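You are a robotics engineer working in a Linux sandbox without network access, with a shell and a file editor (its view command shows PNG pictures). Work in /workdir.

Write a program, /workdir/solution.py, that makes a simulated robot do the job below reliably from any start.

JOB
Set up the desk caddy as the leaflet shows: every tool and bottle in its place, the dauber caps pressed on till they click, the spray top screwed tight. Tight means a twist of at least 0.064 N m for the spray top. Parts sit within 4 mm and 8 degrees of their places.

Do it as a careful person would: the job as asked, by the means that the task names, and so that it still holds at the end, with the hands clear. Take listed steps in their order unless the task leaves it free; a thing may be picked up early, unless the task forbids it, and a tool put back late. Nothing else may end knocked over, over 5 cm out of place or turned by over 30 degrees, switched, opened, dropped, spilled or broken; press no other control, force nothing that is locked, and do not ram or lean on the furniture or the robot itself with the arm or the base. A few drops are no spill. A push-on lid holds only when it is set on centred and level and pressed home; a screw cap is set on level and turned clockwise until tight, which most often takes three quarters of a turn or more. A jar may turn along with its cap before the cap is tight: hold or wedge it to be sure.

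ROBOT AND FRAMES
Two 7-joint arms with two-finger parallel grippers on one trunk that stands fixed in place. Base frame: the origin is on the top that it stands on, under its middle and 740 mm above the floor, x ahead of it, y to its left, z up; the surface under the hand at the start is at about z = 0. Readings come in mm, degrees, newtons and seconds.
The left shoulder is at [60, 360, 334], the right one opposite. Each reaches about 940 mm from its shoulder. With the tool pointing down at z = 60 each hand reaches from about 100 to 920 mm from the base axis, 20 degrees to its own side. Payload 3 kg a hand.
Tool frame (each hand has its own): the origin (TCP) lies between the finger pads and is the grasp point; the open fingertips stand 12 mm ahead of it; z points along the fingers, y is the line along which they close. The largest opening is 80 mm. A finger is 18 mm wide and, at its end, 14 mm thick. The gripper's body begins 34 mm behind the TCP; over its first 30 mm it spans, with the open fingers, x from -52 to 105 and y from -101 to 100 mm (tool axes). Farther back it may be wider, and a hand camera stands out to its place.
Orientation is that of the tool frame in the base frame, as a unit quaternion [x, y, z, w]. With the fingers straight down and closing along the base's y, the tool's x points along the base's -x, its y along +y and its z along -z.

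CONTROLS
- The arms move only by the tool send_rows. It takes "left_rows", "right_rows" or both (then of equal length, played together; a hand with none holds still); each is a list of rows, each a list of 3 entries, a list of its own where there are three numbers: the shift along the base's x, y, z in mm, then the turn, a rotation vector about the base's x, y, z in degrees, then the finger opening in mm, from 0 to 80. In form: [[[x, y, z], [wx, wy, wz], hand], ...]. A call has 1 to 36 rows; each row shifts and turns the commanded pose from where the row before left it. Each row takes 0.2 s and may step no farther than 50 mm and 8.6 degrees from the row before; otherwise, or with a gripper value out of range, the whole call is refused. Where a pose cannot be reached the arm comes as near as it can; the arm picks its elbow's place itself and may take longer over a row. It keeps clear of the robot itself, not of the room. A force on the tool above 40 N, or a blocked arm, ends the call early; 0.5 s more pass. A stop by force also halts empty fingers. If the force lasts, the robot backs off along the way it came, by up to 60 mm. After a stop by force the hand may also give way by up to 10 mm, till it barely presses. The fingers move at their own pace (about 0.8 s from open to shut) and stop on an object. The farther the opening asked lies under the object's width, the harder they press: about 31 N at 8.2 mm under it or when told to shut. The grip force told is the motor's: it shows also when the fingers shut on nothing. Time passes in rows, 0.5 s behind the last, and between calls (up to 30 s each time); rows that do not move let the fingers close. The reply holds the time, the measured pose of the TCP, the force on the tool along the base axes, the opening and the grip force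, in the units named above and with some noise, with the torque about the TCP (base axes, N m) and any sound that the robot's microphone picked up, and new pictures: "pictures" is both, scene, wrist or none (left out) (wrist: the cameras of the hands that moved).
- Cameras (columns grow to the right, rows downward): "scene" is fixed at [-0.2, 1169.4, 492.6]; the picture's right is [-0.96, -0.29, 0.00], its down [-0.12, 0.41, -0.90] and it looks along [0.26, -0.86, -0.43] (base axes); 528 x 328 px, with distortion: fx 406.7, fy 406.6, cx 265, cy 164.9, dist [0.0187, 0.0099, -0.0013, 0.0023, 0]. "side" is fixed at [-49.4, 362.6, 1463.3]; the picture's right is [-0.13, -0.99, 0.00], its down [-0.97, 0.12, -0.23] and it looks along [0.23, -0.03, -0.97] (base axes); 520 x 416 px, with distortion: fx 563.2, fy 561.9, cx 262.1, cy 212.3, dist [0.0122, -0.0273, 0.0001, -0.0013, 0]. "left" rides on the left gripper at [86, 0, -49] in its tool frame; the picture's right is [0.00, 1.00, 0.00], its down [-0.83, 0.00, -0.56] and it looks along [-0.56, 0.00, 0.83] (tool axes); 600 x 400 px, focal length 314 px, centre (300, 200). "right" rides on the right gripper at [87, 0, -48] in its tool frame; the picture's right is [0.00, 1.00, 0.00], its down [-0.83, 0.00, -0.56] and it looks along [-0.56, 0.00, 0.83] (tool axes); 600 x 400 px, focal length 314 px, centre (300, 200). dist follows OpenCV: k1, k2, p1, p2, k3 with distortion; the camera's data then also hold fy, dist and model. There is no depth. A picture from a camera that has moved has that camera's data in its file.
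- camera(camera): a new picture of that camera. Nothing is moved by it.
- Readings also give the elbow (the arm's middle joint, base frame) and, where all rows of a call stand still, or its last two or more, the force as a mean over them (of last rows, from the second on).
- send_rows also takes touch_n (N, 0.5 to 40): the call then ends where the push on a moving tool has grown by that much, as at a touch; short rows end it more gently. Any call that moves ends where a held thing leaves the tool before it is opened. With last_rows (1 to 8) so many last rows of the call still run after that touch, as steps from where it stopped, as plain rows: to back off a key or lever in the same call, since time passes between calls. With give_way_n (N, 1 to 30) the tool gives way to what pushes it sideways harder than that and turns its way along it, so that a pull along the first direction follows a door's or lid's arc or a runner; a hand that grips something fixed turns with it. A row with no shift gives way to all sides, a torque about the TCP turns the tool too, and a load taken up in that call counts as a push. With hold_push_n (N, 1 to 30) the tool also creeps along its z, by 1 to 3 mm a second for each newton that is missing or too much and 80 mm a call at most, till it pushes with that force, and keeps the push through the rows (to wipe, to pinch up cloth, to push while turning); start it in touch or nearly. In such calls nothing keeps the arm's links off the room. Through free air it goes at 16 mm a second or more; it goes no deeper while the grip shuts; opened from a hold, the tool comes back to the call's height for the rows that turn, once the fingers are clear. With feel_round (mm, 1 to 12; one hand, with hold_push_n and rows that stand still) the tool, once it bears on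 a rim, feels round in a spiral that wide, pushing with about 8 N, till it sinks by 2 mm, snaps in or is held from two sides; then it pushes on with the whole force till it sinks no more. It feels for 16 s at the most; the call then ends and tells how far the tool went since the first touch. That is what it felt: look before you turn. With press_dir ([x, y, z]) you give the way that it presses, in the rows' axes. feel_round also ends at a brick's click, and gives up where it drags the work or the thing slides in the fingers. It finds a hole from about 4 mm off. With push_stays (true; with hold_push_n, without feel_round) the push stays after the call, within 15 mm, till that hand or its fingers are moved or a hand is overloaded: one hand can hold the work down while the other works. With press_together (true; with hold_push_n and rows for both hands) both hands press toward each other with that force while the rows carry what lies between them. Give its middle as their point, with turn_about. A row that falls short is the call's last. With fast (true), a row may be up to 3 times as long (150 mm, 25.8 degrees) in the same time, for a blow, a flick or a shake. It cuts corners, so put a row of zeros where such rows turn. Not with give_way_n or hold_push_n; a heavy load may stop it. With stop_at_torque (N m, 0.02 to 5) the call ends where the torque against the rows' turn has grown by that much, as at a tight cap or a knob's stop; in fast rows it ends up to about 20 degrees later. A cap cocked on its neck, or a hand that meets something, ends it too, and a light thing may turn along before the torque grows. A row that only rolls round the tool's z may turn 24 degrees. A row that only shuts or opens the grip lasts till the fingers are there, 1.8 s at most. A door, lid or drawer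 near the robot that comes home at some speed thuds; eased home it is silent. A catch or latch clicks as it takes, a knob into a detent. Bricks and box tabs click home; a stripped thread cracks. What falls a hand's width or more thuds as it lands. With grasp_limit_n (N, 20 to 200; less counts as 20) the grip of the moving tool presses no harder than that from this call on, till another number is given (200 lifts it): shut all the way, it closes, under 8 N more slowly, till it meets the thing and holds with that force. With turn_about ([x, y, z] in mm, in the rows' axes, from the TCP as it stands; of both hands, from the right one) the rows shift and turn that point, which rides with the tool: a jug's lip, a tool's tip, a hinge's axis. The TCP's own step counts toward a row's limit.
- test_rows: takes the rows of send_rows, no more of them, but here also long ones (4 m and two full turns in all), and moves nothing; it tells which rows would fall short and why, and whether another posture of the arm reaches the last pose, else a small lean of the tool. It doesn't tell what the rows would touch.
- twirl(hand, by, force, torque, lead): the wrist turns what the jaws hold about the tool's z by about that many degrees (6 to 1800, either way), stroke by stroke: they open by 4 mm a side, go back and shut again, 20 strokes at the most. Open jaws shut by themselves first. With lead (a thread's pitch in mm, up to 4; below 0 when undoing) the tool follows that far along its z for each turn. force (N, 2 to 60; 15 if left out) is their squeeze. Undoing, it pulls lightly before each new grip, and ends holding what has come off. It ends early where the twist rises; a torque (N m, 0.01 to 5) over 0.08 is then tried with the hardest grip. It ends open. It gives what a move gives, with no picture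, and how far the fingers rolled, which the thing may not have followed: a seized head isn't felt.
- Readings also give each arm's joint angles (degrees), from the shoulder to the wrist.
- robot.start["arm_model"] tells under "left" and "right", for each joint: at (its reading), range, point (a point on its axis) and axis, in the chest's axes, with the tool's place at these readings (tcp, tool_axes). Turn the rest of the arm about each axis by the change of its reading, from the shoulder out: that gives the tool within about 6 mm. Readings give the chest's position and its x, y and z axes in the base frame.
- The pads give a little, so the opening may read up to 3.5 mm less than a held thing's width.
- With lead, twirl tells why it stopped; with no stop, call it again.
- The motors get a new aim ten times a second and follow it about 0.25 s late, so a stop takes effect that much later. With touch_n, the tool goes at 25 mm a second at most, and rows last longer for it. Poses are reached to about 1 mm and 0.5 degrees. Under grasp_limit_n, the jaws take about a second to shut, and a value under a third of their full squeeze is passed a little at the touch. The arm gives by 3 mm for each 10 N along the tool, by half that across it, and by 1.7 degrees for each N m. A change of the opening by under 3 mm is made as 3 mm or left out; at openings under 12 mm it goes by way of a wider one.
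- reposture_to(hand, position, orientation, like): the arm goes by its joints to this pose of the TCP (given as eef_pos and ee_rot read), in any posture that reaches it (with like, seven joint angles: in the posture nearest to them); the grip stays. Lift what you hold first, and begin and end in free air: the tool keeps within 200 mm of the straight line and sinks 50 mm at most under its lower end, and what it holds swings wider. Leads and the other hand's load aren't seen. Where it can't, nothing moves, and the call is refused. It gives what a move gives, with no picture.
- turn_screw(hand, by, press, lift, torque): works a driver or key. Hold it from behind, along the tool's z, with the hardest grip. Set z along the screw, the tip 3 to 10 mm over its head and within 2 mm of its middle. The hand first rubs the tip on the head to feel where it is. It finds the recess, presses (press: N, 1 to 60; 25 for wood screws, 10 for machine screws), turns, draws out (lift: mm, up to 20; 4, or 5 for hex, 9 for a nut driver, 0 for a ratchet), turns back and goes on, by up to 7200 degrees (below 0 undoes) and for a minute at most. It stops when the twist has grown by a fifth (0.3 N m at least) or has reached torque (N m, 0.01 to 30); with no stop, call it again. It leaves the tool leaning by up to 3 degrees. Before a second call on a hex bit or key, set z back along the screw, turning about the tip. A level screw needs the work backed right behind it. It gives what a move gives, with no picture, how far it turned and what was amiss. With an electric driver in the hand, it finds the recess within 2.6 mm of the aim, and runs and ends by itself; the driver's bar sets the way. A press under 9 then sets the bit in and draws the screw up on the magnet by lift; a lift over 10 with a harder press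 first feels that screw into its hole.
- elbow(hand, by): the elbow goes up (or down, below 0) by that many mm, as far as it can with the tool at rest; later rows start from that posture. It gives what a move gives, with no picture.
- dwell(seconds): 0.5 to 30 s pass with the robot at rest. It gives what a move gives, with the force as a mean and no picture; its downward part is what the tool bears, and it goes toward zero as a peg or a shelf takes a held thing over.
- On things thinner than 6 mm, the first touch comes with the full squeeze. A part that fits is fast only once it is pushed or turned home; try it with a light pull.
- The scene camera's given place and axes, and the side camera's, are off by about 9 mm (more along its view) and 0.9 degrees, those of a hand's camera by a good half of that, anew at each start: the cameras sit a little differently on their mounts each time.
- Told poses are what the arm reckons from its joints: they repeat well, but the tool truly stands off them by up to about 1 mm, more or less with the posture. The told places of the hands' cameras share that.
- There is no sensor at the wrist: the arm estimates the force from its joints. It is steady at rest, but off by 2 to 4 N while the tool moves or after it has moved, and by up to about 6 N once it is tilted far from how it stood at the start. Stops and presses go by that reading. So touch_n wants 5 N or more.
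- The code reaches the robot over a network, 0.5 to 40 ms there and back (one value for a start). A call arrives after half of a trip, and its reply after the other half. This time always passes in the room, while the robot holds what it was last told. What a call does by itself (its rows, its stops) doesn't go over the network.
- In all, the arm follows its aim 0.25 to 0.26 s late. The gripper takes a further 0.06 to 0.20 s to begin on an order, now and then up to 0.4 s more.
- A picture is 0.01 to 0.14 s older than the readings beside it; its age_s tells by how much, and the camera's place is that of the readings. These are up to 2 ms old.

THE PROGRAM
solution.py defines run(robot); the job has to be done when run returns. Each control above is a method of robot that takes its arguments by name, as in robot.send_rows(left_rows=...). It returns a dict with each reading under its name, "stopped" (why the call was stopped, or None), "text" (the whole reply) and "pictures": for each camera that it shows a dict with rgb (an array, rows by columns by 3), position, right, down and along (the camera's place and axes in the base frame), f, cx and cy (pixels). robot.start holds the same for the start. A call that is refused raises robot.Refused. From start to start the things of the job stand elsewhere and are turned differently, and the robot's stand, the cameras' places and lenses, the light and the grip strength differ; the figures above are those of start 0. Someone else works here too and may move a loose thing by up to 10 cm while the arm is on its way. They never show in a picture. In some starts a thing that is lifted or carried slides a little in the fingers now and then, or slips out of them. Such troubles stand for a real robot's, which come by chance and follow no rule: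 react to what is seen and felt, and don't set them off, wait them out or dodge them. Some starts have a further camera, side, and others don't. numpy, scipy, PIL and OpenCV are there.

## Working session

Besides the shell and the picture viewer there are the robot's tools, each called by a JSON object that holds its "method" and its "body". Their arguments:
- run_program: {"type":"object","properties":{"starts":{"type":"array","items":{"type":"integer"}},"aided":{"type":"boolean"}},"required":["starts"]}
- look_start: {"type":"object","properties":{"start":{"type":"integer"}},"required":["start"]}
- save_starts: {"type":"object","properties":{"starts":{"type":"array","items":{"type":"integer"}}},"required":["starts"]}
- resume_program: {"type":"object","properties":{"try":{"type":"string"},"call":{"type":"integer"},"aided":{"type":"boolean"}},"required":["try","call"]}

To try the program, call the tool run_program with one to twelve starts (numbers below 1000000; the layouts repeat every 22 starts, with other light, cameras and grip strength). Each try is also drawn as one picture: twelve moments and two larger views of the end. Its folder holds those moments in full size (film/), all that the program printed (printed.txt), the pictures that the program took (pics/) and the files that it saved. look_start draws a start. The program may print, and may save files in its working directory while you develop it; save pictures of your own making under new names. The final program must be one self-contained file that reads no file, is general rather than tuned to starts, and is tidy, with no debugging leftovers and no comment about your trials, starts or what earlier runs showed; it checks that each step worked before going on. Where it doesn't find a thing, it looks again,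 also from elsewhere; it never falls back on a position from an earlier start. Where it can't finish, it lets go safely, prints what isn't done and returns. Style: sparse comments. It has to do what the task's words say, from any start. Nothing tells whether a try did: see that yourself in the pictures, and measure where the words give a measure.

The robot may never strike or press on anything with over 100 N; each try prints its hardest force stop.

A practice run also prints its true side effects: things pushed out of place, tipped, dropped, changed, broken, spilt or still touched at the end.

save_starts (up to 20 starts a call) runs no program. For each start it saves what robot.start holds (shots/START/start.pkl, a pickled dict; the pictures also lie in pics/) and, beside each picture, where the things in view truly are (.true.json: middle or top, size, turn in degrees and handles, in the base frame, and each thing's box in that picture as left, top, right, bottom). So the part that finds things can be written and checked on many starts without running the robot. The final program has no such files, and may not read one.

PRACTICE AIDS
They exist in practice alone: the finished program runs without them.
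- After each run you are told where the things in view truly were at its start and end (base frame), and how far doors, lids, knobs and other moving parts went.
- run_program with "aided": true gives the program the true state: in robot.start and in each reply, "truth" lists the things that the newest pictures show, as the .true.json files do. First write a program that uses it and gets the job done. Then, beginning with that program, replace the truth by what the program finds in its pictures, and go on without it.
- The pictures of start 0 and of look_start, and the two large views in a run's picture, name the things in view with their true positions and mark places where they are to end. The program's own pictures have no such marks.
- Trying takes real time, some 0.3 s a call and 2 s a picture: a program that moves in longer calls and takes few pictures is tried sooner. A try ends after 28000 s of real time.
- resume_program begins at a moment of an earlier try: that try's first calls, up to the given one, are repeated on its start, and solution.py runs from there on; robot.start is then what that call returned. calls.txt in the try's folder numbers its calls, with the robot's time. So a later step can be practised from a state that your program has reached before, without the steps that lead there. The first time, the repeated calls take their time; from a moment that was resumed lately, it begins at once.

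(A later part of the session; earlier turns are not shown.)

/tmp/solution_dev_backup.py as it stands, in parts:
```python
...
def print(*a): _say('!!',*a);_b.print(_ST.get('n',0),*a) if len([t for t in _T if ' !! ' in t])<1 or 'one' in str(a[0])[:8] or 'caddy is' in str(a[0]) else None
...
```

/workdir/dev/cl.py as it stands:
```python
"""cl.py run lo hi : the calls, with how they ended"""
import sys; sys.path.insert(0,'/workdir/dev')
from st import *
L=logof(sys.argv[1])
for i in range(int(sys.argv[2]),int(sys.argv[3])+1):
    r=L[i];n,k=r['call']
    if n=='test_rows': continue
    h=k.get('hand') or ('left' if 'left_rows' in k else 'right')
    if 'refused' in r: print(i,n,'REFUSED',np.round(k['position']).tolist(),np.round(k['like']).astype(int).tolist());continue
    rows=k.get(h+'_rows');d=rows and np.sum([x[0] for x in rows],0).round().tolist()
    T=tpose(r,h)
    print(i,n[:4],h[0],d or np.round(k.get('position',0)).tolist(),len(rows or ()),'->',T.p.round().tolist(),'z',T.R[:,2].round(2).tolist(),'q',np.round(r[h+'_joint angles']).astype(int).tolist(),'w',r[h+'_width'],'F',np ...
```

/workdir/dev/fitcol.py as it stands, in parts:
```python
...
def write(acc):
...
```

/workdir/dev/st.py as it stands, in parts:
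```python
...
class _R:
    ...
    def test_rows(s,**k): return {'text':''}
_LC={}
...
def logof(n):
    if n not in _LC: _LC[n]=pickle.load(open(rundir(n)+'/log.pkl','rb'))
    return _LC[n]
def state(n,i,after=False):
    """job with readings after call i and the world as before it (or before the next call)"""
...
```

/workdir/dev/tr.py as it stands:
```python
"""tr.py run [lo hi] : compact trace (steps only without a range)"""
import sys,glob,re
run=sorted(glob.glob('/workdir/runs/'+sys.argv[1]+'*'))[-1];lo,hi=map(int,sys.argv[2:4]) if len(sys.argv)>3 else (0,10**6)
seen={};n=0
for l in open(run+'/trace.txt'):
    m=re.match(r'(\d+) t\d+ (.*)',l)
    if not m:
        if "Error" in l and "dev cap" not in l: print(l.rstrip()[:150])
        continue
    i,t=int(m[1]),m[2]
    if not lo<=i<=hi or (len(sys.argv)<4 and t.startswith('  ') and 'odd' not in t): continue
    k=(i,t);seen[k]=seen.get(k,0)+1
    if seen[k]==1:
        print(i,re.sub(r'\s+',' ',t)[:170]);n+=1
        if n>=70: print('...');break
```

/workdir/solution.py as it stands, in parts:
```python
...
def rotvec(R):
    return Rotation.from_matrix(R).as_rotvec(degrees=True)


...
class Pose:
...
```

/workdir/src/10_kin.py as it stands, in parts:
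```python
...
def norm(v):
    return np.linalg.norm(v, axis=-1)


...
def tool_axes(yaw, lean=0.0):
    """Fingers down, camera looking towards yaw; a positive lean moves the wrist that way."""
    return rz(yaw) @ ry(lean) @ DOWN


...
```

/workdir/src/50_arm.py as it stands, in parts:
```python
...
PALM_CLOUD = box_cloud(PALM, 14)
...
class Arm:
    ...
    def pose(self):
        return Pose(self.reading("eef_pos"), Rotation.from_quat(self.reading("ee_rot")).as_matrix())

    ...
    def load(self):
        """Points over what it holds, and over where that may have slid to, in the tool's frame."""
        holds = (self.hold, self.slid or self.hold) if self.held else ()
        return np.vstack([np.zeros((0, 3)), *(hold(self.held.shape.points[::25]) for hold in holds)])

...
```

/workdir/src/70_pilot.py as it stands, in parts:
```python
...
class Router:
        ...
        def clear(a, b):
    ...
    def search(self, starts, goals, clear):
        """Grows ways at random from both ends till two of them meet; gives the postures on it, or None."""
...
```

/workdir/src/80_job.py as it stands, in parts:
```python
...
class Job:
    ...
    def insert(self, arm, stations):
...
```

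View /workdir/view/a.png

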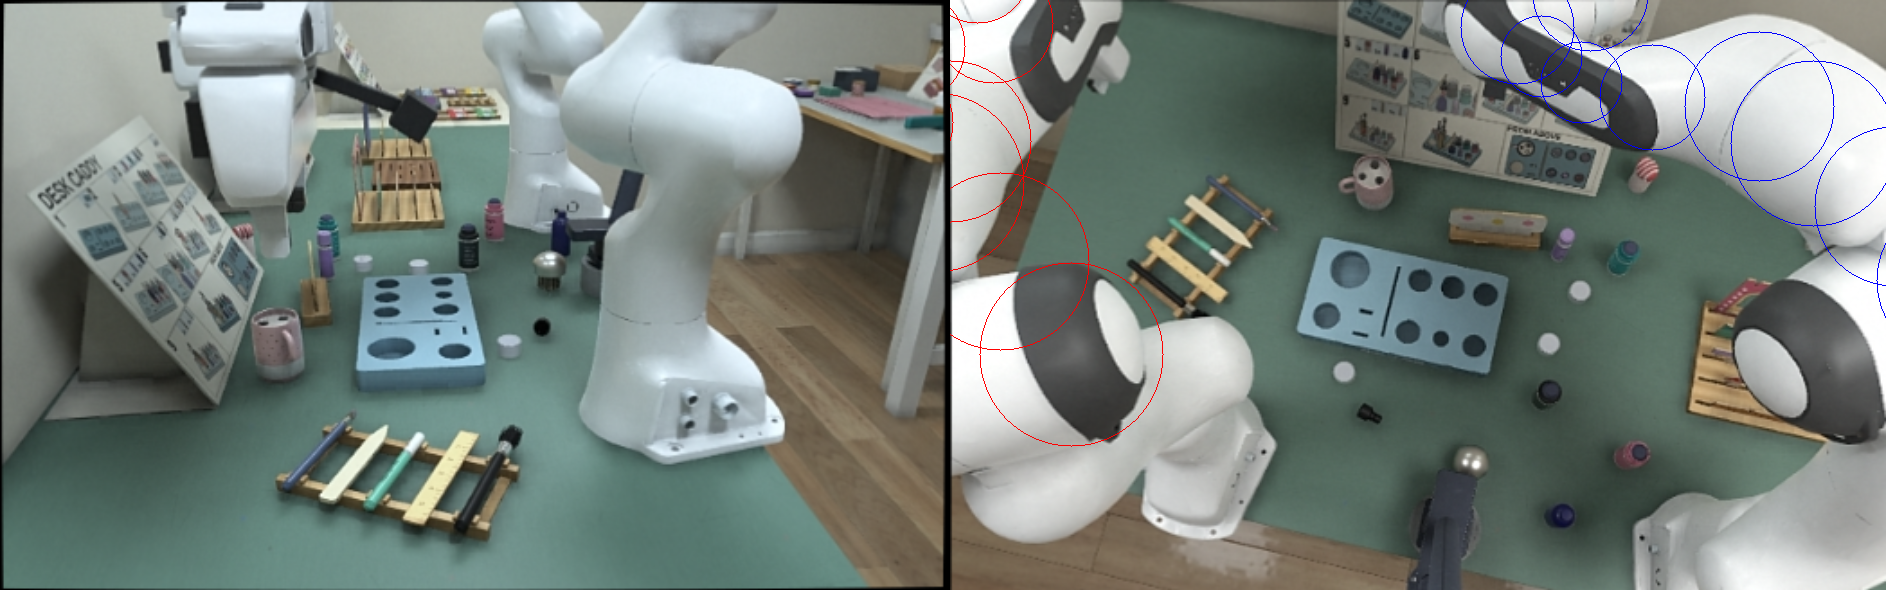

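```bash
cd /workdir && python dev/cl.py 038_start350 455 461; python dev/tr.py 038_start350 450 463; echo; python dev/tr.py 038_start344 56 100
```

```text
455 send r [0, 0, 0] 2 -> [299.0, 114.0, 86.0] z [0.0, 0.01, -1.0] q [-54, -45, 119, 126, 60, 46, 54] w 21.8 F [-5, -1, 24] 
456 send r [0, 0, 0] 2 -> [299.0, 114.0, 86.0] z [-0.0, 0.01, -1.0] q [-53, -47, 117, 126, 62, 48, 68] w 21.8 F [-7, -1, 24] 
457 send r [0, 0, 0] 2 -> [299.0, 114.0, 86.0] z [0.0, 0.01, -1.0] q [-51, -49, 116, 126, 64, 49, 82] w 21.8 F [-7, -1, 24] 
458 send r [0, 0, 0] 2 -> [298.0, 114.0, 86.0] z [0.0, 0.0, -1.0] q [-51, -49, 116, 126, 64, 49, 83] w 21.8 F [-1, 1, 2] stopped in row 2 (right hand): the arm was blocked (arm near the robot's body); the commanded pose is now the 
459 send r [0, 0, 0] 1 -> [298.0, 114.0, 86.0] z [0.0, 0.0, -1.0] q [-51, -49, 116, 126, 64, 49, 83] w 29.8 F [0, 1, 1] 
460 send r [0.0, 0.0, 40.0] 5 -> [298.0, 114.0, 125.0] z [0.0, 0.0, -1.0] q [-47, -46, 110, 127, 59, 52, 86] w 29.8 F [0, 1, -1] 
450  push [299. 115.1 85.5] Fz22 Tz0.21 
451  push [298.3 116.2 85.8] Fz22 Tz0.3 
452  push [298.2 115.7 85.6] Fz23 Tz0.34 
453  push [298.8 115.2 85.4] Fz23 Tz0.3 
454  push [298.8 114.7 85.4] Fz21 Tz0.05 
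455  push [298.9 114.5 85.5] Fz24 Tz0.35 
456  push [299.1 114.2 85.5] Fz24 Tz0.26 
457  push [298.6 114.2 85.6] Fz24 Tz0.35 
458  push [298.5 114.3 85.8] Fz2 Tz0.11 stopped in row 2 (right hand): the arm was blocked (arm near the robot's body); the commanded pose is now the measured one
460  sight spray top [-2.2 2.2 0. ] -0.0 0.58
460  screw (True, array([0.11, 0.14, 0.02, 0.08, 0.05, 0.02, 0.15, 0.26]))
460 take dome brush left s41 b45 y0 c5.2 at [ 91.2 -56.5 0. ] y0.0 t0

56  travel left [319. 474. 158.] c4.6 q[-57, 2, 7, 154, 42, 78, 18]
57  calibrate [[0.3, -5.6, 0.2, -0.3, 0.6, -0.4], [-3.9, 1.0, -2.1, -0.1, -0.0, -0.3]][313.5 327.1 -0. ] y-89.2 t0
57  find rack [302.3 641.9 0. ] y170.5 t0 0.60
57  find holder [441.6 180.5 0. ] y-98.7 t0 0.61
57  find cup [514.2 643.9 -0. ] y-122.3 t0 0.57
57  find black dauber [506.8 -18.4 0. ] y0.0 t0 0.58
57  find teal dauber [455. 388. 0.] y0.0 t0 0.58
57  find pink dauber [224.4 23.8 0. ] y-0.0 t0 0.65
57  find spritz bottle [ 85.8 137. 0. ] y-0.0 t0 0.51
57  find mister [269.5 -42.3 0. ] y-0.0 t0 0.77
57  find scrubber [180.5 208.9 0. ] y-0.0 t0 0.72
57  find dome brush [424.8 39.1 0. ] y-0.0 t0 0.51
57  find first cap [214.1 130.7 0. ] y-0.0 t0 0.78
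57  find second cap [459.6 -91.8 0. ] y-0.0 t0 0.78
57  find third cap [510.4 51.7 0. ] y0.0 t0 0.72
57  find spray top [189.3 355.9 15. ] y11.0 t105 0.55
57 set_aside spray top
57 take spray top left s18 b100 y56 c26.1 at [189.3 355.9 15. ] y11.0 t105
64  travel left [205. 339. 46.] c26.1 q[49, 25, -55, 166, -127, -22, -68]
65  sight spray top [ 0.8 -1. 0. ] -1.7 0.53
67  feel False left [ 0.4 0.2 -0.4] F[ 1. -1. 1.]
68 !! spray top: the left hand shut to 0 mm, not 25
69 take spray top left s17 b100 y56 c28.1 at [190.5 355. 15. ] y9.3 t105
74  travel left [205. 337. 46.] c28.1 q[52, 26, -56, 165, -127, -22, -68]
75  sight spray top [1.2 1.2 0. ] 13.3 0.09
75  find spray top [182.2 358.4 15. ] y-93.9 t105 0.40
75  find spray top [165.7 365.1 0. ] y-0.0 t0 0.24
75  find spray top [240.8 332.4 45. ] y-127.1 t105 0.22
75  find spray top [227.2 338.1 30. ] y-0.0 t0 0.14
75  find spray top [218.2 345.7 35. ] y-127.3 t105 0.28
75  find spray top [230.5 340.3 20. ] y-0.0 t0 0.12
75  find spray top [213.1 345.3 29. ] y51.6 t105 0.25
75  find spray top [228.3 337.8 14. ] y-0.0 t0 0.16
75  find spray top [202.4 351.6 21. ] y45.1 t105 0.25
75  find spray top [212.9 339.6 6. ] y-0.0 t0 0.15
75 !! spray top: it isn't where it was
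76 seek spray top
79 !! spray top: the left hand met something
80 seek caddy
86  travel left [344. 318. 184.] c6.2 q[10, -12, 0, 154, -3, 69, -3]
89  travel left [378. 515. 175.] c9.4 q[-21, 25, -22, 123, 32, 107, 10]
90  sight caddy [-0.4 0.2 0. ] 0.0 0.95
90  sight spray top [ 1.9 -0.4 0. ] -1.9 0.14
90  seek [313.2 327.3 -0. ] y-89.2 t0
90 seek spray top
92  travel left [259. 446. 161.] c7.4 q[-12, 3, -20, 150, 10, 87, 4]
95  travel left [233. 219. 188.] c8.6 q[27, 2, 20, 147, -9, 93, -4]
96  sight spray top [ 1.5 -0.7 0. ] -2.7 0.13
96  find spray top [177.4 364.3 15. ] y25.4 t105 0.58
96  find spray top [180.9 358. 0. ] y0.0 t0 0.40
96  find spray top [206.8 534.6 45. ] y-162.8 t105 0.39
96  find spray top [205.7 538.7 30. ] y0.0 t0 0.27
96  find spray top [201.8 571.1 35. ] y-3.8 t105 0.27
96  find spray top [204.1 543.7 20. ] y0.0 t0 0.25
96  find spray top [200.7 569.9 29. ] y8.5 t105 0.28
96  find spray top [203.9 556.3 14. ] y0.0 t0 0.29
96  find spray top [218.9 163.1 21. ] y-28.8 t105 0.19
96  find spray top [222. 150.4 6. ] y-0.0 t0 0.15
96  seek [177.4 364.3 15. ] y25.4 t105
96 !! spray top: no hand gets at it
96 take divider right s68 b15 y0 c2.9 at [441.6 180.2 4. ] y-98.6 t0
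```

```bash
cd /workdir && for r in 034_start278 036_start300 037_start322; do echo $r; python dev/tr.py $r | head -8; done; cat dev/t_pinch.py; python dev/sv.py 3 1.0 038_start344:65:spray 038_start344:75:spray 038_start344:96:spray
```

```text
034_start278
61 take divider right s68 b15 y0 c2.9 at [440.3 180.1 4. ] y-98.7 t0
73 insert divider right s67 b15 y-180 c1.3
77 refused reposture_to it found no way there; nothing moved
85 refused reposture_to it found no way there; nothing moved
94 take black dauber right s63 b0 y0 c0.7 at [505.4 -18.7 0. ] y-0.0 t0
101 insert black dauber right s63 b0 y0 c0.3
109 take teal dauber right s55 b15 y0 c1.0 at [454.4 387.7 0. ] y-0.0 t0
115 insert teal dauber right s55 b15 y-120 c0.2
036_start300
60 set_aside spray top
60 take spray top left s15 b102 y36 c28.7 at [188. 355.7 15. ] y11.5 t105
79 abandon spray top
79 put_down spray top left [460. 763.6 15. ] y180.0 t105
82 refused reposture_to it found no way there; nothing moved
87  odd {'heard': 'thud'}
89 seek spray top
95 take divider right s68 b0 y0 c3.0 at [440.8 180.8 4. ] y-98.5 t0
037_start322
61 set_aside spray top
import sys; sys.path.insert(0,'/workdir/dev')
from st import *
import st
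np.set_printoptions(suppress=True,precision=0,linewidth=200)
def pinches(P,t,side,N=6000):
    W=P.world;u=DICE.uniform(-1,1,(N,5));R=tool_axes(180*u[:,0],60*u[:,1])@rx(side*u[:,2])
    top=t.pose(t.shape.corners)[:,2].max()
    tip=t.centre*(1,1,0)+UP*(top*(.45+.25*u[:,3:4]))+R[:,:,0]*7*u[:,4:5]
    p=tip-R[:,:,2]*10
    rel=W.relief(t)
    for a in P.arms:
        S=[(round(float(s.cost),1),int(180*u[i,0]),int(60*u[i,1]),int(side*u[i,2]),int(s.tool.p[2])) for i,s in P.stations(a,p,R,44,rel,30).items()]
        if S: print('   ',side,a.name,len(S),sorted(S)[:3])
def first(n):
    L=logof(n);i=next(i for i,x in enumerate(L) if x.get('world') and x['world']['things']['divider'][0]);j=state(n,i);st._LC.clear();return j
if __name__=='__main__':
  for n in ('034_start286','034_start287','031_start224','031_start228','034_start278','034_start281','034_start282','034_start283'):
    j=first(n);W=j.world;P=j.planner
    for name in (*CAPS,'spray top'):
        t=W[name]
        if t.pose is not None and (norm(t.centre[:2]-(60,360))<215 or not Errand(P,t).within_reach()):
            pk=Errand(P,t).pick();print(n,name,t.centre,'regular',pk.arm and (pk.arm.name,round(pk.cost,1),round(pk.stations[0].cost,1)))
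            pinches(P,t,0);pinches(P,t,12)
```

View /workdir/view/a.png

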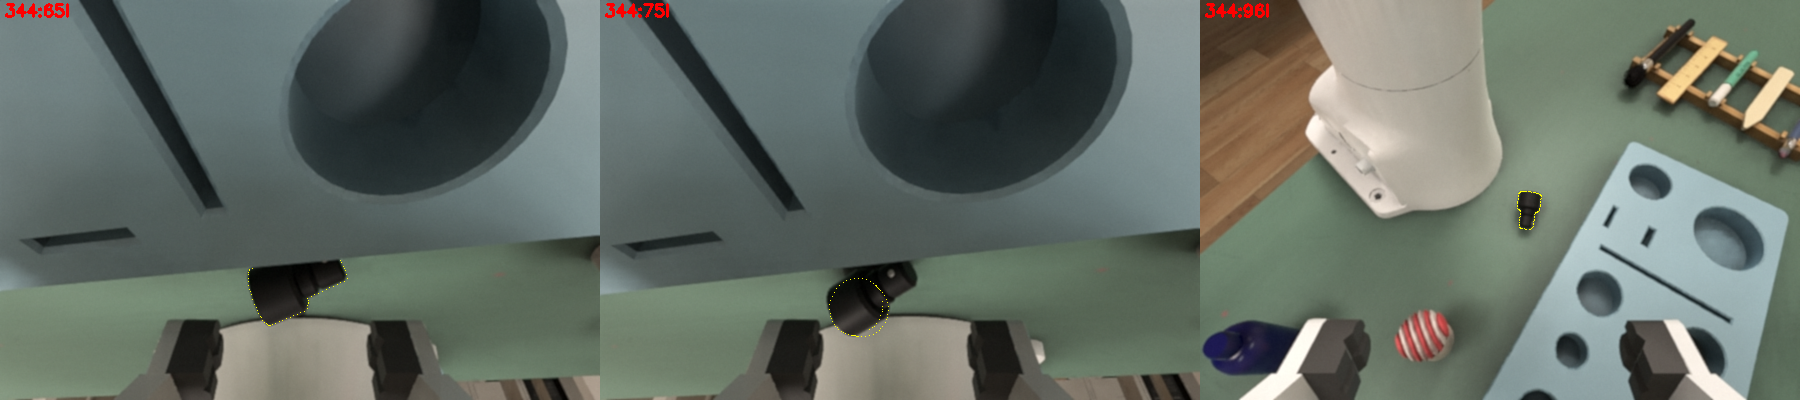

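```bash
cd /workdir && cat dev/t_keep.py | head -40; grep -h "  test " runs/03*/trace.txt | sed 's/.*test//; s/[0-9]\+/N/g' | cut -c1-90 | sort | uniq -c | sort -rn | head -12; cat dev/t_tests.py | head -30
```

```text
import sys,re; sys.path.insert(0,'/workdir/dev')
from st import *
import st
np.set_printoptions(suppress=True,precision=0,linewidth=200)
rows=[]
for run in sorted(glob.glob('/workdir/runs/03[46]*')):
  n=run.split('/')[-1];L=logof(n);rd={}
  for i,r in enumerate(L):
    if i and r['call'][0]=='test_rows':
        k=r['call'][1];h=list(k)[0][:-5];pose=Pose(rd[h+'_eef_pos'],Rotation.from_quat(rd[h+'_ee_rot']).as_matrix())
        m=re.search(r'\(row (\d+): ([^;]*); short by ([\d.]+) mm and ([\d.]+)',r['text']);bad=int(m[1]) if m else 999
        for kk,row in enumerate(k[h+'_rows'],1):
            prev,pose=pose,Pose(pose.p+row[0],rotmat(np.array(row[1],float))@pose.R)
            if pose.p[2]<130 and not r['world']['arms'][h][2]:
              for S in ((60,360),(60,-360)):
                c=pose(PALM_CLOUD);d=norm(c[:,:2]-S);b=d.argmin()
                if d[b]<125 and (kk<bad or 'body' in m[2]): rows.append((n[-3:],i,h[0],kk==bad,float(m[3]) if kk==bad else 0,round(d[b]),round(heading(c[b,:2]-S)),round(c[b,2]),PALM_CLOUD[b].round(),(pose.p-prev.p).round()))
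            if kk==bad: break
    rd.update({k:v for k,v in r.items() if k!='pictures'})
  st._LC.clear()
seen=set()
for r in sorted(rows,key=lambda r:(r[3],r[5])):
    key=(r[0],r[3],r[5]//2,r[6]//5,r[7]//15)
    if key not in seen and (r[3] and r[5]>96 or not r[3] and r[5]<112): seen.add(key);print(*r)
     72  row N (row N: the arm would meet the robot's body; short by N.N mm and N.N 
     61  row N, N, N (row N: the arm would meet the robot's body; short by N.N mm and 
     40  row N (row N: the arm would meet the other arm; short by N.N mm and N.N degr
     33  row N, N (row N: the arm would meet the robot's body; short by N.N mm and 
     28  row N (row N: the arm would meet the other arm; short by N.N mm and N.N deg
     27  row N, N (row N: the arm would meet the robot's body; short by N.N mm and N.N
     24  row N, N, N, N (row N: the arm would meet the other arm; short by N.N mm
     22  row N, N, N (row N: the arm would meet the other arm; short by N.N mm and
     20  row N, N, N, N, N, N, N, N, N, N, N, N, N, N, N, N, N (row N: the arm 
     20  row N (row N: the arm would meet the robot's body; short by N.N mm and N.N deg
     19  row N (row N: the arm would meet the robot's body; short by N.N mm and N.N d
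     18  row N, N, N, N (row N: the arm would meet the robot's body; short by N.N 
"""t_tests.py run lo hi: the failing test_rows, with my gaps at the first failing row's end"""
import sys,re; sys.path.insert(0,'/workdir/dev')
from st import *
np.set_printoptions(suppress=True,precision=0,linewidth=200)
def gaps(j,a,q):
    b=a.chain.balls(q[None])[0];o=j.planner.other(a);ob=o.chain.balls(o.posture[None])[0]
    G=norm(b[:,None]-b)-BALL_RADII[:,None]-BALL_RADII;G[~((BALL_LINKS>=5)[:,None]&(BALL_LINKS<=2))]=999
    H=norm(b[:,None]-ob)-BALL_RADII[:,None]-BALL_RADII;H[BALL_LINKS<3]=999
    f=lambda G:'%.0f(%d,%d)'%(G.min(),*np.unravel_index(G.argmin(),G.shape))
    return f'self {f(G)} other {f(H)} slack {a.chain.slack(q):.0f} strain {j.planner.strain(a,q[None],j.world.relief(a.held),o.posture)[0]:.1f}'
if __name__=='__main__':
  n=sys.argv[1];L=logof(n)
  for i in range(int(sys.argv[2]),min(len(L),int(sys.argv[3])+1)):
    r=L[i];k=r['call'][1]
    if r['call'][0]=='test_rows' and 'fall short' in r['text']:
        j=state(n,i);h=list(k)[0][:-5];a=j.arms[HANDS.index(h)];pose=a.pose;q=a.posture[None];bad=int(re.search(r'\(row (\d+):',r['text'])[1])
        for kk,row in enumerate(k[h+'_rows'],1):
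            nxt=Pose(pose.p+row[0],rotmat(np.array(row[1],float))@pose.R);N=max(1,int(max(norm(np.array(row[0]))/20,norm(np.array(row[1]))/5)))
            for s in range(1,N+1): x=pose.towards(nxt,s/N);q,ok=a.chain.solve(q,x.p[None],x.R[None],4)
            pose=nxt
            if kk==bad: break
        print(i,h,f'row {bad}/{len(k[h+"_rows"])}',re.search(r'\(row \d+: ([^;]*; short by [\d.]+)',r['text'])[1][14:],pose.p,q[0],ok[0],gaps(j,a,q[0]))
    elif 'refused' in r and r['call'][0]=='reposture_to':
        j=state(n,i);a=j.arms[HANDS.index(k['hand'])];print(i,'refused',a.posture,'->',np.array(k['like']),np.array(k['position']),gaps(j,a,np.array(k['like'])))
```

```bash
cd /workdir && cat dev/build.py; sed -n 60,70p runs/038_start344/calls.txt | cut -c1-150; python - <<'E'
import sys; sys.path.insert(0,'/workdir/dev')
from st import *
j=state('038_start344',64);a=j.arms[0];print(a.pose.p,a.pose.R.round(2).tolist(),a.posture)
for y in (0,180):
  for l in (-20,20): print(y,l,tool_axes(y,l).round(2).tolist())
L=logof('038_start344');print([r['text'][-420:] for r in L if 'call' in r and r['call'][0]=='test_rows' and 'fall short' in r['text']][0])
E
```

```text
"""build.py final | dev [extra files...]"""
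import sys,glob
mode=sys.argv[1];extra=sys.argv[2:]
parts=[open(p).read() for p in sorted(glob.glob('/workdir/src/*.py'))+extra]
if mode!='final': parts.append(open('/workdir/dev/rec.py').read().replace('HOOKS',open('/workdir/dev/hooks.py').read()))
open('/workdir/solution.py','w').write('\n\n'.join(p.strip('\n')+'\n' for p in parts))
60 140.8 s reposture_to
61 143.3 s reposture_to
62 145.2 s reposture_to
63 145.2 s test_rows
64 146.4 s send_rows
65 147.3 s send_rows
66 148.0 s test_rows
67 150.3 s send_rows
68 151.6 s send_rows
69 152.5 s send_rows
70 155.7 s test_rows
[204.8 339.   45.6] [[0.96, -0.16, -0.23], [-0.16, -0.99, 0.04], [-0.24, 0.0, -0.97]] [  49.4   25.3  -54.9  165.5 -126.7  -21.7  -68.1]
0 -20 [[-0.94, 0.0, 0.34], [0.0, 1.0, 0.0], [-0.34, 0.0, -0.94]]
0 20 [[-0.94, 0.0, -0.34], [0.0, 1.0, 0.0], [0.34, 0.0, -0.94]]
180 -20 [[0.94, -0.0, -0.34], [-0.0, -1.0, 0.0], [-0.34, 0.0, -0.94]]
180 20 [[0.94, -0.0, 0.34], [-0.0, -1.0, -0.0], [0.34, 0.0, -0.94]]Traceback (most recent call last):
  File "<stdin>", line 6, in <module>
IndexError: list index out of range
```

```bash
cd /workdir && cat > dev/exp12.py <<'E'
def run(robot):
    import re, pickle
    r = robot.start
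    out = []
    def pose(h): return Pose(np.array(r[h+'_eef_pos']), Rotation.from_quat(r[h+'_ee_rot']).as_matrix())
    def probe(h, now, yaws, leans, zs, S):
        for yaw in yaws:
            for lean in leans:
                for z in zs:
                    R = tool_axes(yaw, lean)
                    a = Pose((225, 350, z), R); b = Pose((165, 350, z), R)
                    rows = [[(q.p-p.p).tolist(), rotvec(q.R@p.R.T).tolist(), 46] for p, q in ((now, a), (a, b))]
                    out.append((h, yaw, lean, z, robot.test_rows(**{h+'_rows': rows})['text']))
    probe('left', pose('left'), (150, 165, 180, 195), (-10, -15, -20, -25), (24,), None)
    robot.send_rows(left_rows=[[[10,0,12],[0,0,0],46]]*10)
    def go(h, p, R, like):
        try: r.update(robot.reposture_to(hand=h, position=list(map(float,p)), orientation=Rotation.from_matrix(R).as_quat().tolist(), like=like)); return True
        except robot.Refused as e: print('refused', p)
    go('left', (400,520,330), tool_axes(20), [-30,-20,0,140,0,60,-30])
    go('left', (204,754,380), tool_axes(70), [-68,-24,-2,137,-1,68,1])
    go('left', (-304,570,380), tool_axes(150), [-142,-24,-7,136,-3,68,3])
    go('right', (480,-360,380), tool_axes(0), [0,-24,0,136,0,68,0])
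    go('right', (400,100,300), tool_axes(120), [50,20,0,100,0,60,-60])
    for yaw in (180,):
        if go('right', (260,330,150), tool_axes(yaw,-15), [70,50,0,60,0,70,-100]):
            print(r['right_joint angles'])
            probe('right', pose('right'), (150, 165, 180, 195, 210), (-10, -15, -20, -25), (24,), None)
    pickle.dump(out, open('out.pkl', 'wb'))
E
python - <<'E'
import glob
parts=[open(p).read() for p in sorted(glob.glob('/workdir/src/[01]*.py'))+['/workdir/dev/exp12.py']]
open('/workdir/solution.py','w').write('\n\n'.join(parts))
E
head -20 solution.py
```

```text
import copy
from collections import namedtuple
from contextlib import suppress
from functools import cache
from itertools import combinations, groupby, islice, pairwise, product

import cv2
import numpy as np
from scipy import ndimage
from scipy.spatial.transform import Rotation

HANDS = ("left", "right")
UP = np.array([0.0, 0.0, 1.0])
DOWN = np.diag([-1.0, 1.0, -1.0])


# ---------------------------------------------------------------- geometry

def turn(axis, degrees):
    """Rotation about a unit axis; degrees may be an array."""
```

{"method": "resume_program", "body": {"try": "038_start344", "call": 64, "aided": true}}

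```text
start 344: the program ran to its end; ended at 165 s after 43 calls; force stops 0; side effects: none; picture: runs/039_start344/film.png
truly, at the start (base frame, mm): desk caddy middle [313.0, 327.0, 15.0], turned -89.0 degrees; spotted cup middle [520.0, 654.0, 39.0], turned -123.0 degrees; dome brush middle [424.0, 39.0, 28.0], turned -85.0 degrees; caddy divider middle [441.0, 180.0, 44.0], turned -99.0 degrees; pocket ruler middle [254.0, 640.0, 16.0], turned 171.0 degrees; paper creaser middle [343.0, 635.0, 17.0], turned 171.0 degrees; black dauber middle [506.0, -19.0, 39.0], turned 178.0 degrees; teal dauber middle [454.0, 388.0, 39.0], turned 74.0 degrees; pink dauber middle [224.0, 23.0, 39.0], turned 102.0 degrees; spritz bottle middle [86.0, 136.0, 40.0], turned -17.0 degrees; mini mister middle [269.0, -43.0, 41.0], turned 163.0 degrees; stamp scrubber middle [180.0, 208.0, 31.0], turned 60.0 degrees; mop brush middle [209.0, 640.0, 20.0], turned 170.0 degrees; glue pen middle [301.0, 646.0, 20.0], turned 171.0 degrees; detail brush middle [386.0, 620.0, 19.0], turned 171.0 degrees; dauber cap middle [214.0, 130.0, 10.0], turned 2.0 degrees
truly, at the end (base frame, mm): desk caddy middle [313.0, 327.0, 15.0], turned -89.0 degrees; spotted cup middle [520.0, 654.0, 39.0], turned -123.0 degrees; dome brush middle [424.0, 39.0, 28.0], turned -85.0 degrees; caddy divider middle [441.0, 180.0, 44.0], turned -99.0 degrees; pocket ruler middle [254.0, 640.0, 16.0], turned 171.0 degrees; paper creaser middle [343.0, 635.0, 17.0], turned 171.0 degrees; black dauber middle [506.0, -19.0, 39.0], turned 178.0 degrees; teal dauber middle [454.0, 388.0, 39.0], turned 74.0 degrees; pink dauber middle [224.0, 23.0, 39.0], turned 102.0 degrees; spritz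 bottle middle [86.0, 136.0, 40.0], turned -17.0 degrees; mini mister middle [269.0, -43.0, 41.0], turned 163.0 degrees; stamp scrubber middle [180.0, 208.0, 31.0], turned 60.0 degrees; mop brush middle [209.0, 640.0, 20.0], turned 170.0 degrees; glue pen middle [301.0, 646.0, 20.0], turned 171.0 degrees; detail brush middle [386.0, 620.0, 19.0], turned 171.0 degrees; dauber cap middle [214.0, 130.0, 10.0], turned 2.0 degrees
[62.9, 45.3, 10.7, 78.4, 7.2, 62.1, -112.8]
```

```bash
cd /workdir && python dev/build.py dev; cat > /tmp/k.py <<'E'
import sys,re; sys.path.insert(0,'/workdir/dev')
from st import *
out=pickle.load(open('/workdir/runs/039_start344/out.pkl','rb'))
print(out[0][4][-400:])
for h,yaw,lean,z,t in out:
    m=re.search(r'row 2: ([^;]*); short by ([\d.]+) mm and ([\d.]+)',t);one='row 1:' in t
    if not m: print(h,yaw,lean,'ok',one);continue
    p=Pose((165+float(m[2]),350,z),tool_axes(yaw,lean));c=p(PALM_CLOUD);d=norm(c[:,:2]-(60,360));b=d.argmin()
    print(h,yaw,lean,'x %.0f'%p.p[0],m[3],m[1][14:],'row1' if one else '','d %.0f z %.0f'%(d[b],c[b,2]),PALM_CLOUD[b].round())
E
python /tmp/k.py
```

```text
left hand would fall short: row 2 (row 2: the arm would meet the robot's body; short by 43.0 mm and 0.0 degrees; no clear posture reaches the last pose from here)
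left 150 -10 x 208 0.0 meet the robot's body  d 101 z 74 [-52.  18. -42.]
left 150 -15 x 204 0.0 meet the robot's body  d 101 z 78 [-52.  18. -42.]
left 150 -20 x 200 0.0 meet the robot's body  d 101 z 81 [-52.  18. -42.]
left 150 -25 x 195 0.0 meet the robot's body  d 101 z 84 [-52.  18. -42.]
left 165 -10 x 211 0.0 meet the robot's body  d 105 z 74 [-52.  18. -42.]
left 165 -15 x 204 0.0 meet the robot's body  d 103 z 78 [-52.  18. -42.]
left 165 -20 x 199 0.0 meet the robot's body  d 103 z 81 [-52.  18. -42.]
left 165 -25 x 192 0.0 meet the robot's body  d 101 z 84 [-52.  18. -42.]
left 180 -10 x 215 0.0 meet the robot's body  d 111 z 74 [-52.  -6. -42.]
left 180 -15 x 204 0.0 meet the robot's body  d 105 z 78 [-52.  -6. -42.]
left 180 -20 x 196 0.0 meet the robot's body  d 102 z 81 [-52.  -6. -42.]
left 180 -25 x 190 0.0 meet the robot's body  d 101 z 84 [-52.  -6. -42.]
left 195 -10 x 215 0.0 meet the robot's body  d 108 z 74 [-52. -18. -42.]
left 195 -15 x 204 0.0 meet the robot's body  d 101 z 78 [-52. -18. -42.]
left 195 -20 x 199 0.0 meet the robot's body  d 101 z 81 [-52. -18. -42.]
left 195 -25 x 194 0.0 meet the robot's body  d 101 z 84 [-52. -18. -42.]
right 150 -10 x 213 0.0 meet the robot's body  d 106 z 74 [-52.  18. -42.]
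right 150 -15 x 215 0.0 meet the other arm  d 112 z 78 [-52.  18. -42.]
right 150 -20 x 200 0.0 meet the other arm  d 101 z 81 [-52.  18. -42.]
right 150 -25 x 194 0.0 meet the robot's body  d 100 z 84 [-52.  18. -42.]
right 165 -10 x 225 0.0 meet the other arm  d 119 z 74 [-52.  18. -42.]
right 165 -15 x 209 0.0 meet the other arm  d 108 z 78 [-52.  18. -42.]
right 165 -20 x 198 0.0 meet the other arm  d 102 z 81 [-52.  18. -42.]
right 165 -25 x 193 0.0 meet the robot's body  d 102 z 84 [-52.  18. -42.]
right 180 -10 x 205 0.0 meet the robot's body  d 101 z 74 [-52.  -6. -42.]
right 180 -15 x 205 0.0 meet the other arm  d 106 z 78 [-52.  -6. -42.]
right 180 -20 x 195 0.0 meet the other arm  d 101 z 81 [-52.  -6. -42.]
right 180 -25 x 190 0.0 meet the robot's body  d 101 z 84 [-52.  -6. -42.]
right 195 -10 x 223 0.0 meet the other arm  d 116 z 74 [-52. -18. -42.]
right 195 -15 x 205 0.0 meet the other arm  d 102 z 78 [-52. -18. -42.]
right 195 -20 x 199 0.0 meet the robot's body  d 101 z 81 [-52. -18. -42.]
right 195 -25 x 194 0.0 meet the robot's body  d 101 z 84 [-52. -18. -42.]
right 210 -10 x 225 0.0 meet the other arm  d 119 z 74 [-52. -18. -42.]
right 210 -15 x 210 0.0 meet the other arm  d 108 z 78 [-52. -18. -42.]
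right 210 -20 x 199 0.0 meet the robot's body  d 101 z 81 [-52. -18. -42.]
right 210 -25 x 194 0.0 meet the other arm  d 100 z 84 [-52. -18. -42.]
```

```bash
cd /workdir && python dev/tr.py 038_start337 318 332 | cut -c1-200; python dev/cl.py 038_start337 324 327;  python dev/tr.py 038_start337 505 560 | cut -c1-220; python dev/cl.py 038_start337 526 533
```

```text
321  push [288.5 24.8 97.1] Fz19 Tz0.16 
322  push [288.1 25. 96.6] Fz17 Tz-0.11 
323  push [287.8 25.2 96. ] Fz18 Tz0.15 
324  push [287.4 25.1 95.8] Fz17 Tz0.07 
325  push [287.2 25.3 95.7] Fz17 Tz0.03 
326  odd {'left hand out of reach, approached as far as the arm can': 'row 2 (row 2: joint 7 at its end (1 is at the shoulder); short by 0.0 mm and 3.0 degrees)'}
326  push [287.5 24.7 94.9] Fz15 Tz0.07 
332  push [288.6 24.5 97.4] Fz19 Tz0.05 
324 send l [0, 0, 0] 2 -> [287.0, 25.0, 96.0] z [0.0, 0.0, -1.0] q [-31, 41, 77, 149, -68, 44, -188] w 22.3 F [-1, 2, 17] 
325 send l [0, 0, 0] 2 -> [287.0, 25.0, 96.0] z [0.0, -0.0, -1.0] q [-32, 43, 77, 149, -70, 45, -202] w 22.3 F [-1, 2, 17] 
326 send l [0, 0, 0] 2 -> [288.0, 25.0, 95.0] z [0.0, 0.0, -1.0] q [-36, 59, 81, 148, -80, 59, -210] w 22.4 F [0, 1, 15] 
327 send l [0.0, 0.0, 6.0] 2 -> [288.0, 26.0, 95.0] z [-0.0, -0.0, -1.0] q [-38, 71, 83, 148, -86, 70, -209] w 22.3 F [0, -1, 0] 
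505  travel right [346. 328. 48.] c4.3 q[14, 83, 65, 90, -99, 38, -147]
506  sight glue pen [0.9 2. 0. ] 0.0 0.75
508  feel False left [ 0.4 -0.2 -0.2] F[ 0. 1. -0.]
510  hold [0. 0. 0.] [0. 0. 0.] like 0.81 own w 10.2 
510 insert glue pen right s90 b-60 y-90 c0.3
512  travel right [359. 121. 198.] c0.3 q[36, 67, 58, 60, -54, 136, -181]
518 refused reposture_to it found no way there; nothing moved
521 refused reposture_to it found no way there; nothing moved
522  test row 1 (row 1: the arm would meet the robot's body; short by 16.0 mm and 6.0 de
523  test row 6, 7, 8, 9, 10, 11, 12, 13, 14 (row 6: the arm would meet the robot's body
525  travel left [250. 54. 206.] c4.9 q[82, -8, 2, 158, -68, 70, -32]
528  travel left [249. 73. 189.] c9.1 q[83, 0, 4, 157, -69, 79, -23]
530  odd {'left hand out of reach, approached as far as the arm can': "row 1 (row 1: the arm would meet the robot's body; short by 3.0 mm and 1.0 degrees)"}
531 !! glue pen: the left hand met something
532 seek caddy
536 refused reposture_to it found no way there; nothing moved
546  travel right [ 204. -754. 380.] c0.0 q[-68, -25, -1, 137, -1, 67, 1]
548  travel left [290. -31. 177.] c6.6 q[72, 16, -1, 124, -32, 78, -29]
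551  travel left [339. 98. 228.] c8.7 q[60, -18, -16, 153, -14, 50, -39]
552  sight caddy [ 1.4 -1.3 0. ] 0.0 0.90
552  seek [330.3 36.5 -0. ] y-95.1 t0
552 insert glue pen right s90 b-60 y-90 c0.3
558  travel left [204. 756. 380.] c0.0 q[-69, -24, -1, 136, -1, 68, 0]
526 send l [0, 0, 0] 2 -> [250.0, 54.0, 206.0] z [0.85, 0.23, -0.48] q [82, -8, 2, 158, -68, 70, -32] w 79.5 F [-3, 2, 0] 
528 send l [-1.0, 22.0, -19.0] 16 -> [249.0, 73.0, 189.0] z [0.9, 0.3, -0.32] q [83, 0, 4, 157, -69, 79, -23] w 79.5 F [-4, 3, -1] 
529 send l [0, 0, 0] 2 -> [249.0, 73.0, 189.0] z [0.9, 0.3, -0.32] q [83, 0, 4, 157, -69, 79, -23] w 79.5 F [-4, 3, -1] 
530 send l [-113.0, -6.0, 133.0] 32 -> [249.0, 73.0, 189.0] z [0.9, 0.3, -0.32] q [83, 0, 4, 157, -69, 79, -23] w 79.5 F [-3, 3, -1] 
531 send l [113.0, 6.0, -128.0] 5 -> [315.0, 74.0, 120.0] z [0.99, 0.13, -0.1] q [82, 20, -3, 154, -93, 83, -11] w 79.5 F [-6, 3, 1] stopped in row 5 (left hand): the force on the tool passed its limit at 54 N (the readings are from after the 
532 send l [0.0, 0.0, 20.0] 2 -> [314.0, 75.0, 140.0] z [0.99, 0.13, -0.1] q [82, 16, -3, 156, -92, 83, -14] w 79.5 F [-4, 3, -2] 
```

```bash
cd /workdir && python - <<'E'
import sys; sys.path.insert(0,'/workdir/dev')
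from st import *
for run,i in (('038_start337',530),('038_start344',591),('038_start344',592)):
    r=logof(run)[i];t=r['text'];print(run,i,r['clock']-logof(run)[i-1].get('clock',0),[l[:260] for l in t.split('\n') if not any(l.startswith(x) for x in ('left_','right_','chest','clock','truth'))][:6])
E
python dev/cl.py 038_start344 586 594; python dev/tr.py 038_start344 578 596; python dev/cl.py 038_start337 519 525;  grep -l "out of reach" runs/03*/trace.txt
```

```text
038_start337 530 0.6999999999999318 ["left hand out of reach, approached as far as the arm can: row 1 (row 1: the arm would meet the robot's body; short by 3.0 mm and 1.0 degrees)", "left joints allow a turn about the tool's z of: [180.0, -140.0]"]
038_start344 591 1157.7 ['right hand out of reach, approached as far as the arm can: row 26 (row 26: the arm is stretched; short by 3.0 mm and 0.0 degrees)', "right joints allow a turn about the tool's z of: [50.0, -280.0]", 'stops so far: 1']
038_start344 592 1.0 ['right hand out of reach, approached as far as the arm can: row 1 (row 1: the arm is stretched; short by 20.0 mm and 0.0 degrees)', "right joints allow a turn about the tool's z of: [50.0, -280.0]", 'stops so far: 1']
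586 repo l [356.0, 716.0, 387.0] 0 -> [356.0, 717.0, 387.0] z [0.51, -0.06, -0.86] q [-57, -23, -1, 140, 34, 55, 36] w 42.1 F [1, -2, -3] 
587 repo l [-304.0, 570.0, 405.0] 0 -> [-304.0, 569.0, 405.0] z [0.0, 0.0, -1.0] q [-146, -25, -4, 133, -2, 72, 1] w 42.1 F [3, 0, -3] 
589 send l [0.0, 1.0, -25.0] 1 -> [-303.0, 571.0, 380.0] z [0.0, 0.0, -1.0] q [-142, -24, -7, 136, -3, 68, 3] w 42.1 F [0, -1, -2] 
591 send r [-200.0, 505.0, -184.0] 29 -> [256.0, 377.0, 249.0] z [-0.51, -0.01, -0.86] q [64, 66, 12, 29, 18, 97, 70] w 22.1 F [0, -2, 1] 
592 send r [2.0, -2.0, 77.0] 2 -> [256.0, 375.0, 267.0] z [-0.51, -0.0, -0.86] q [64, 67, 13, 25, 17, 100, 71] w 22.1 F [1, -1, 2] 
594 send r [-1.0, 5.0, -89.0] 17 -> [255.0, 380.0, 179.0] z [-0.5, -0.0, -0.87] q [63, 64, 13, 41, 16, 86, 66] w 22.1 F [0, -1, 1] 
579  feel False left [-0.2 0.5 0.4] F[-2. -2. 3.]
583 insert ruler right s123 b30 y90 c14.1
589  travel left [-303. 571. 380.] c0.0 q[-142, -24, -7, 136, -3, 68, 3]
591  odd {'right hand out of reach, approached as far as the arm can': 'row 26 (row 26: the arm is stretched; short by 3.0 mm and 0.0 degrees)'}
592  odd {'right hand out of reach, approached as far as the arm can': 'row 1 (row 1: the arm is stretched; short by 20.0 mm and 0.0 degrees)'}
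592 !! ruler: the right hand met something
592 insert ruler right s123 b30 y90 c14.1
594  travel right [255. 380. 179.] c14.1 q[63, 64, 13, 41, 16, 86, 66]
596  travel left [ 67. 598. 271.] c5.8 q[-125, -7, 4, 151, 35, 108, 20]
519 repo l [87.0, 73.0, 332.0] 0 -> [87.0, 72.0, 332.0] z [0.37, 0.32, -0.87] q [94, -33, 3, 150, -18, 86, -31] w 60.5 F [-4, 2, -1] 
520 repo l [136.0, 68.0, 322.0] 0 -> [136.0, 68.0, 322.0] z [0.57, 0.48, -0.67] q [90, -22, 6, 146, -30, 93, -33] w 60.5 F [-5, 3, -2] 
521 reposture_to REFUSED [181.0, 54.0, 321.0] [93, -10, 3, 141, -43, 102, -32]
525 send l [114.0, -15.0, -117.0] 16 -> [250.0, 54.0, 206.0] z [0.85, 0.23, -0.48] q [82, -8, 2, 158, -68, 70, -32] w 79.5 F [-3, 3, 0] 
runs/034_start282/trace.txt
runs/034_start283/trace.txt
runs/034_start286/trace.txt
runs/034_start287/trace.txt
runs/036_start290/trace.txt
runs/036_start305/trace.txt
runs/037_start328/trace.txt
runs/038_start337/trace.txt
runs/038_start344/trace.txt
```

```bash
cd /workdir && cat > /tmp/d.py <<'E'
import sys,re; sys.path.insert(0,'/workdir/dev')
from st import *
import st
np.set_printoptions(suppress=True,precision=0,linewidth=200)
for run in '034_start282 034_start283 034_start286 034_start287 036_start290 036_start305 037_start328 038_start337 038_start344'.split():
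    try: L=logof(run)
    except Exception: continue
    c=0
    for i,r in enumerate(L):
        k=[x for x in r if 'out of reach, appr' in x]
        if k and i and 'hold_push_n' not in r['call'][1] and r['call'][0]=='send_rows' and c<4:
            h=k[0].split()[0];c+=1
            n=next(x for x in L[i+1:] if x['call'][0] in('send_rows','reposture_to') and 'refused' not in x and (h+'_rows' in x['call'][1] or x['call'][1].get('hand')==h))
            rows=n['call'][1].get(h+'_rows');d=rows and np.sum([x[0] for x in rows],0)
            print(run,i,len(r['call'][1][h+'_rows']),r[k[0]][:130],'| next err',None if d is None else np.array(n[h+'_eef_pos'])-r[h+'_eef_pos']-d, bool(n['stopped']),any('out of reach, appr' in x for x in n))
    st._LC.clear()
E
OMP_NUM_THREADS=1 python /tmp/d.py
```

```text
034_start282 526 12 row 1 (row 1: joint 1, 2 at its end (1 is at the shoulder); short by 26.0 mm and 3.0 degrees) | next err [-10.  -6.  -0.] False True
034_start282 527 11 row 11 (row 11: the arm would meet the other arm; short by 12.0 mm and 2.0 degrees) | next err [-0.  0. -0.] False False
034_start286 218 31 row 7 (row 7: the arm would meet the robot's body; short by 4.0 mm and 0.0 degrees) | next err [-1.  0.  0.] False False
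034_start286 277 32 row 4 (row 4: the arm would meet the robot's body; short by 4.0 mm and 0.0 degrees) | next err [0. 0. 0.] False False
034_start286 297 32 row 4 (row 4: the arm would meet the robot's body; short by 4.0 mm and 0.0 degrees) | next err [-0.  0.  0.] False False
034_start286 317 32 row 4 (row 4: the arm would meet the robot's body; short by 4.0 mm and 0.0 degrees) | next err [0. 0. 0.] False False
034_start287 266 21 row 4 (row 4: the arm would meet the robot's body; short by 4.0 mm and 0.0 degrees) | next err [-1.  0.  0.] False False
034_start287 313 31 row 5 (row 5: the arm would meet the robot's body; short by 4.0 mm and 0.0 degrees) | next err [-1.  0.  0.] False False
034_start287 333 32 row 5 (row 5: the arm would meet the robot's body; short by 4.0 mm and 0.0 degrees) | next err [-0. -0. -0.] False False
034_start287 353 31 row 4 (row 4: the arm would meet the robot's body; short by 4.0 mm and 0.0 degrees) | next err [-0.  1.  0.] False False
036_start290 788 7 row 3 (row 3: joint 1, 7 at its end (1 is at the shoulder); short by 5.0 mm and 0.0 degrees) | next err [ 0. -0.  0.] False False
038_start337 453 2 row 2 (row 2: joint 7 at its end (1 is at the shoulder); short by 4.0 mm and 1.0 degrees) | next err [ 1.  1. -4.] False False
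038_start337 530 32 row 1 (row 1: the arm would meet the robot's body; short by 3.0 mm and 1.0 degrees) | next err [-48.  -4.  59.] True False
038_start344 591 29 row 26 (row 26: the arm is stretched; short by 3.0 mm and 0.0 degrees) | next err [ -2.  -1. -59.] False True
038_start344 592 2 row 1 (row 1: the arm is stretched; short by 20.0 mm and 0.0 degrees) | next err [1. 1. 2.] False False
```

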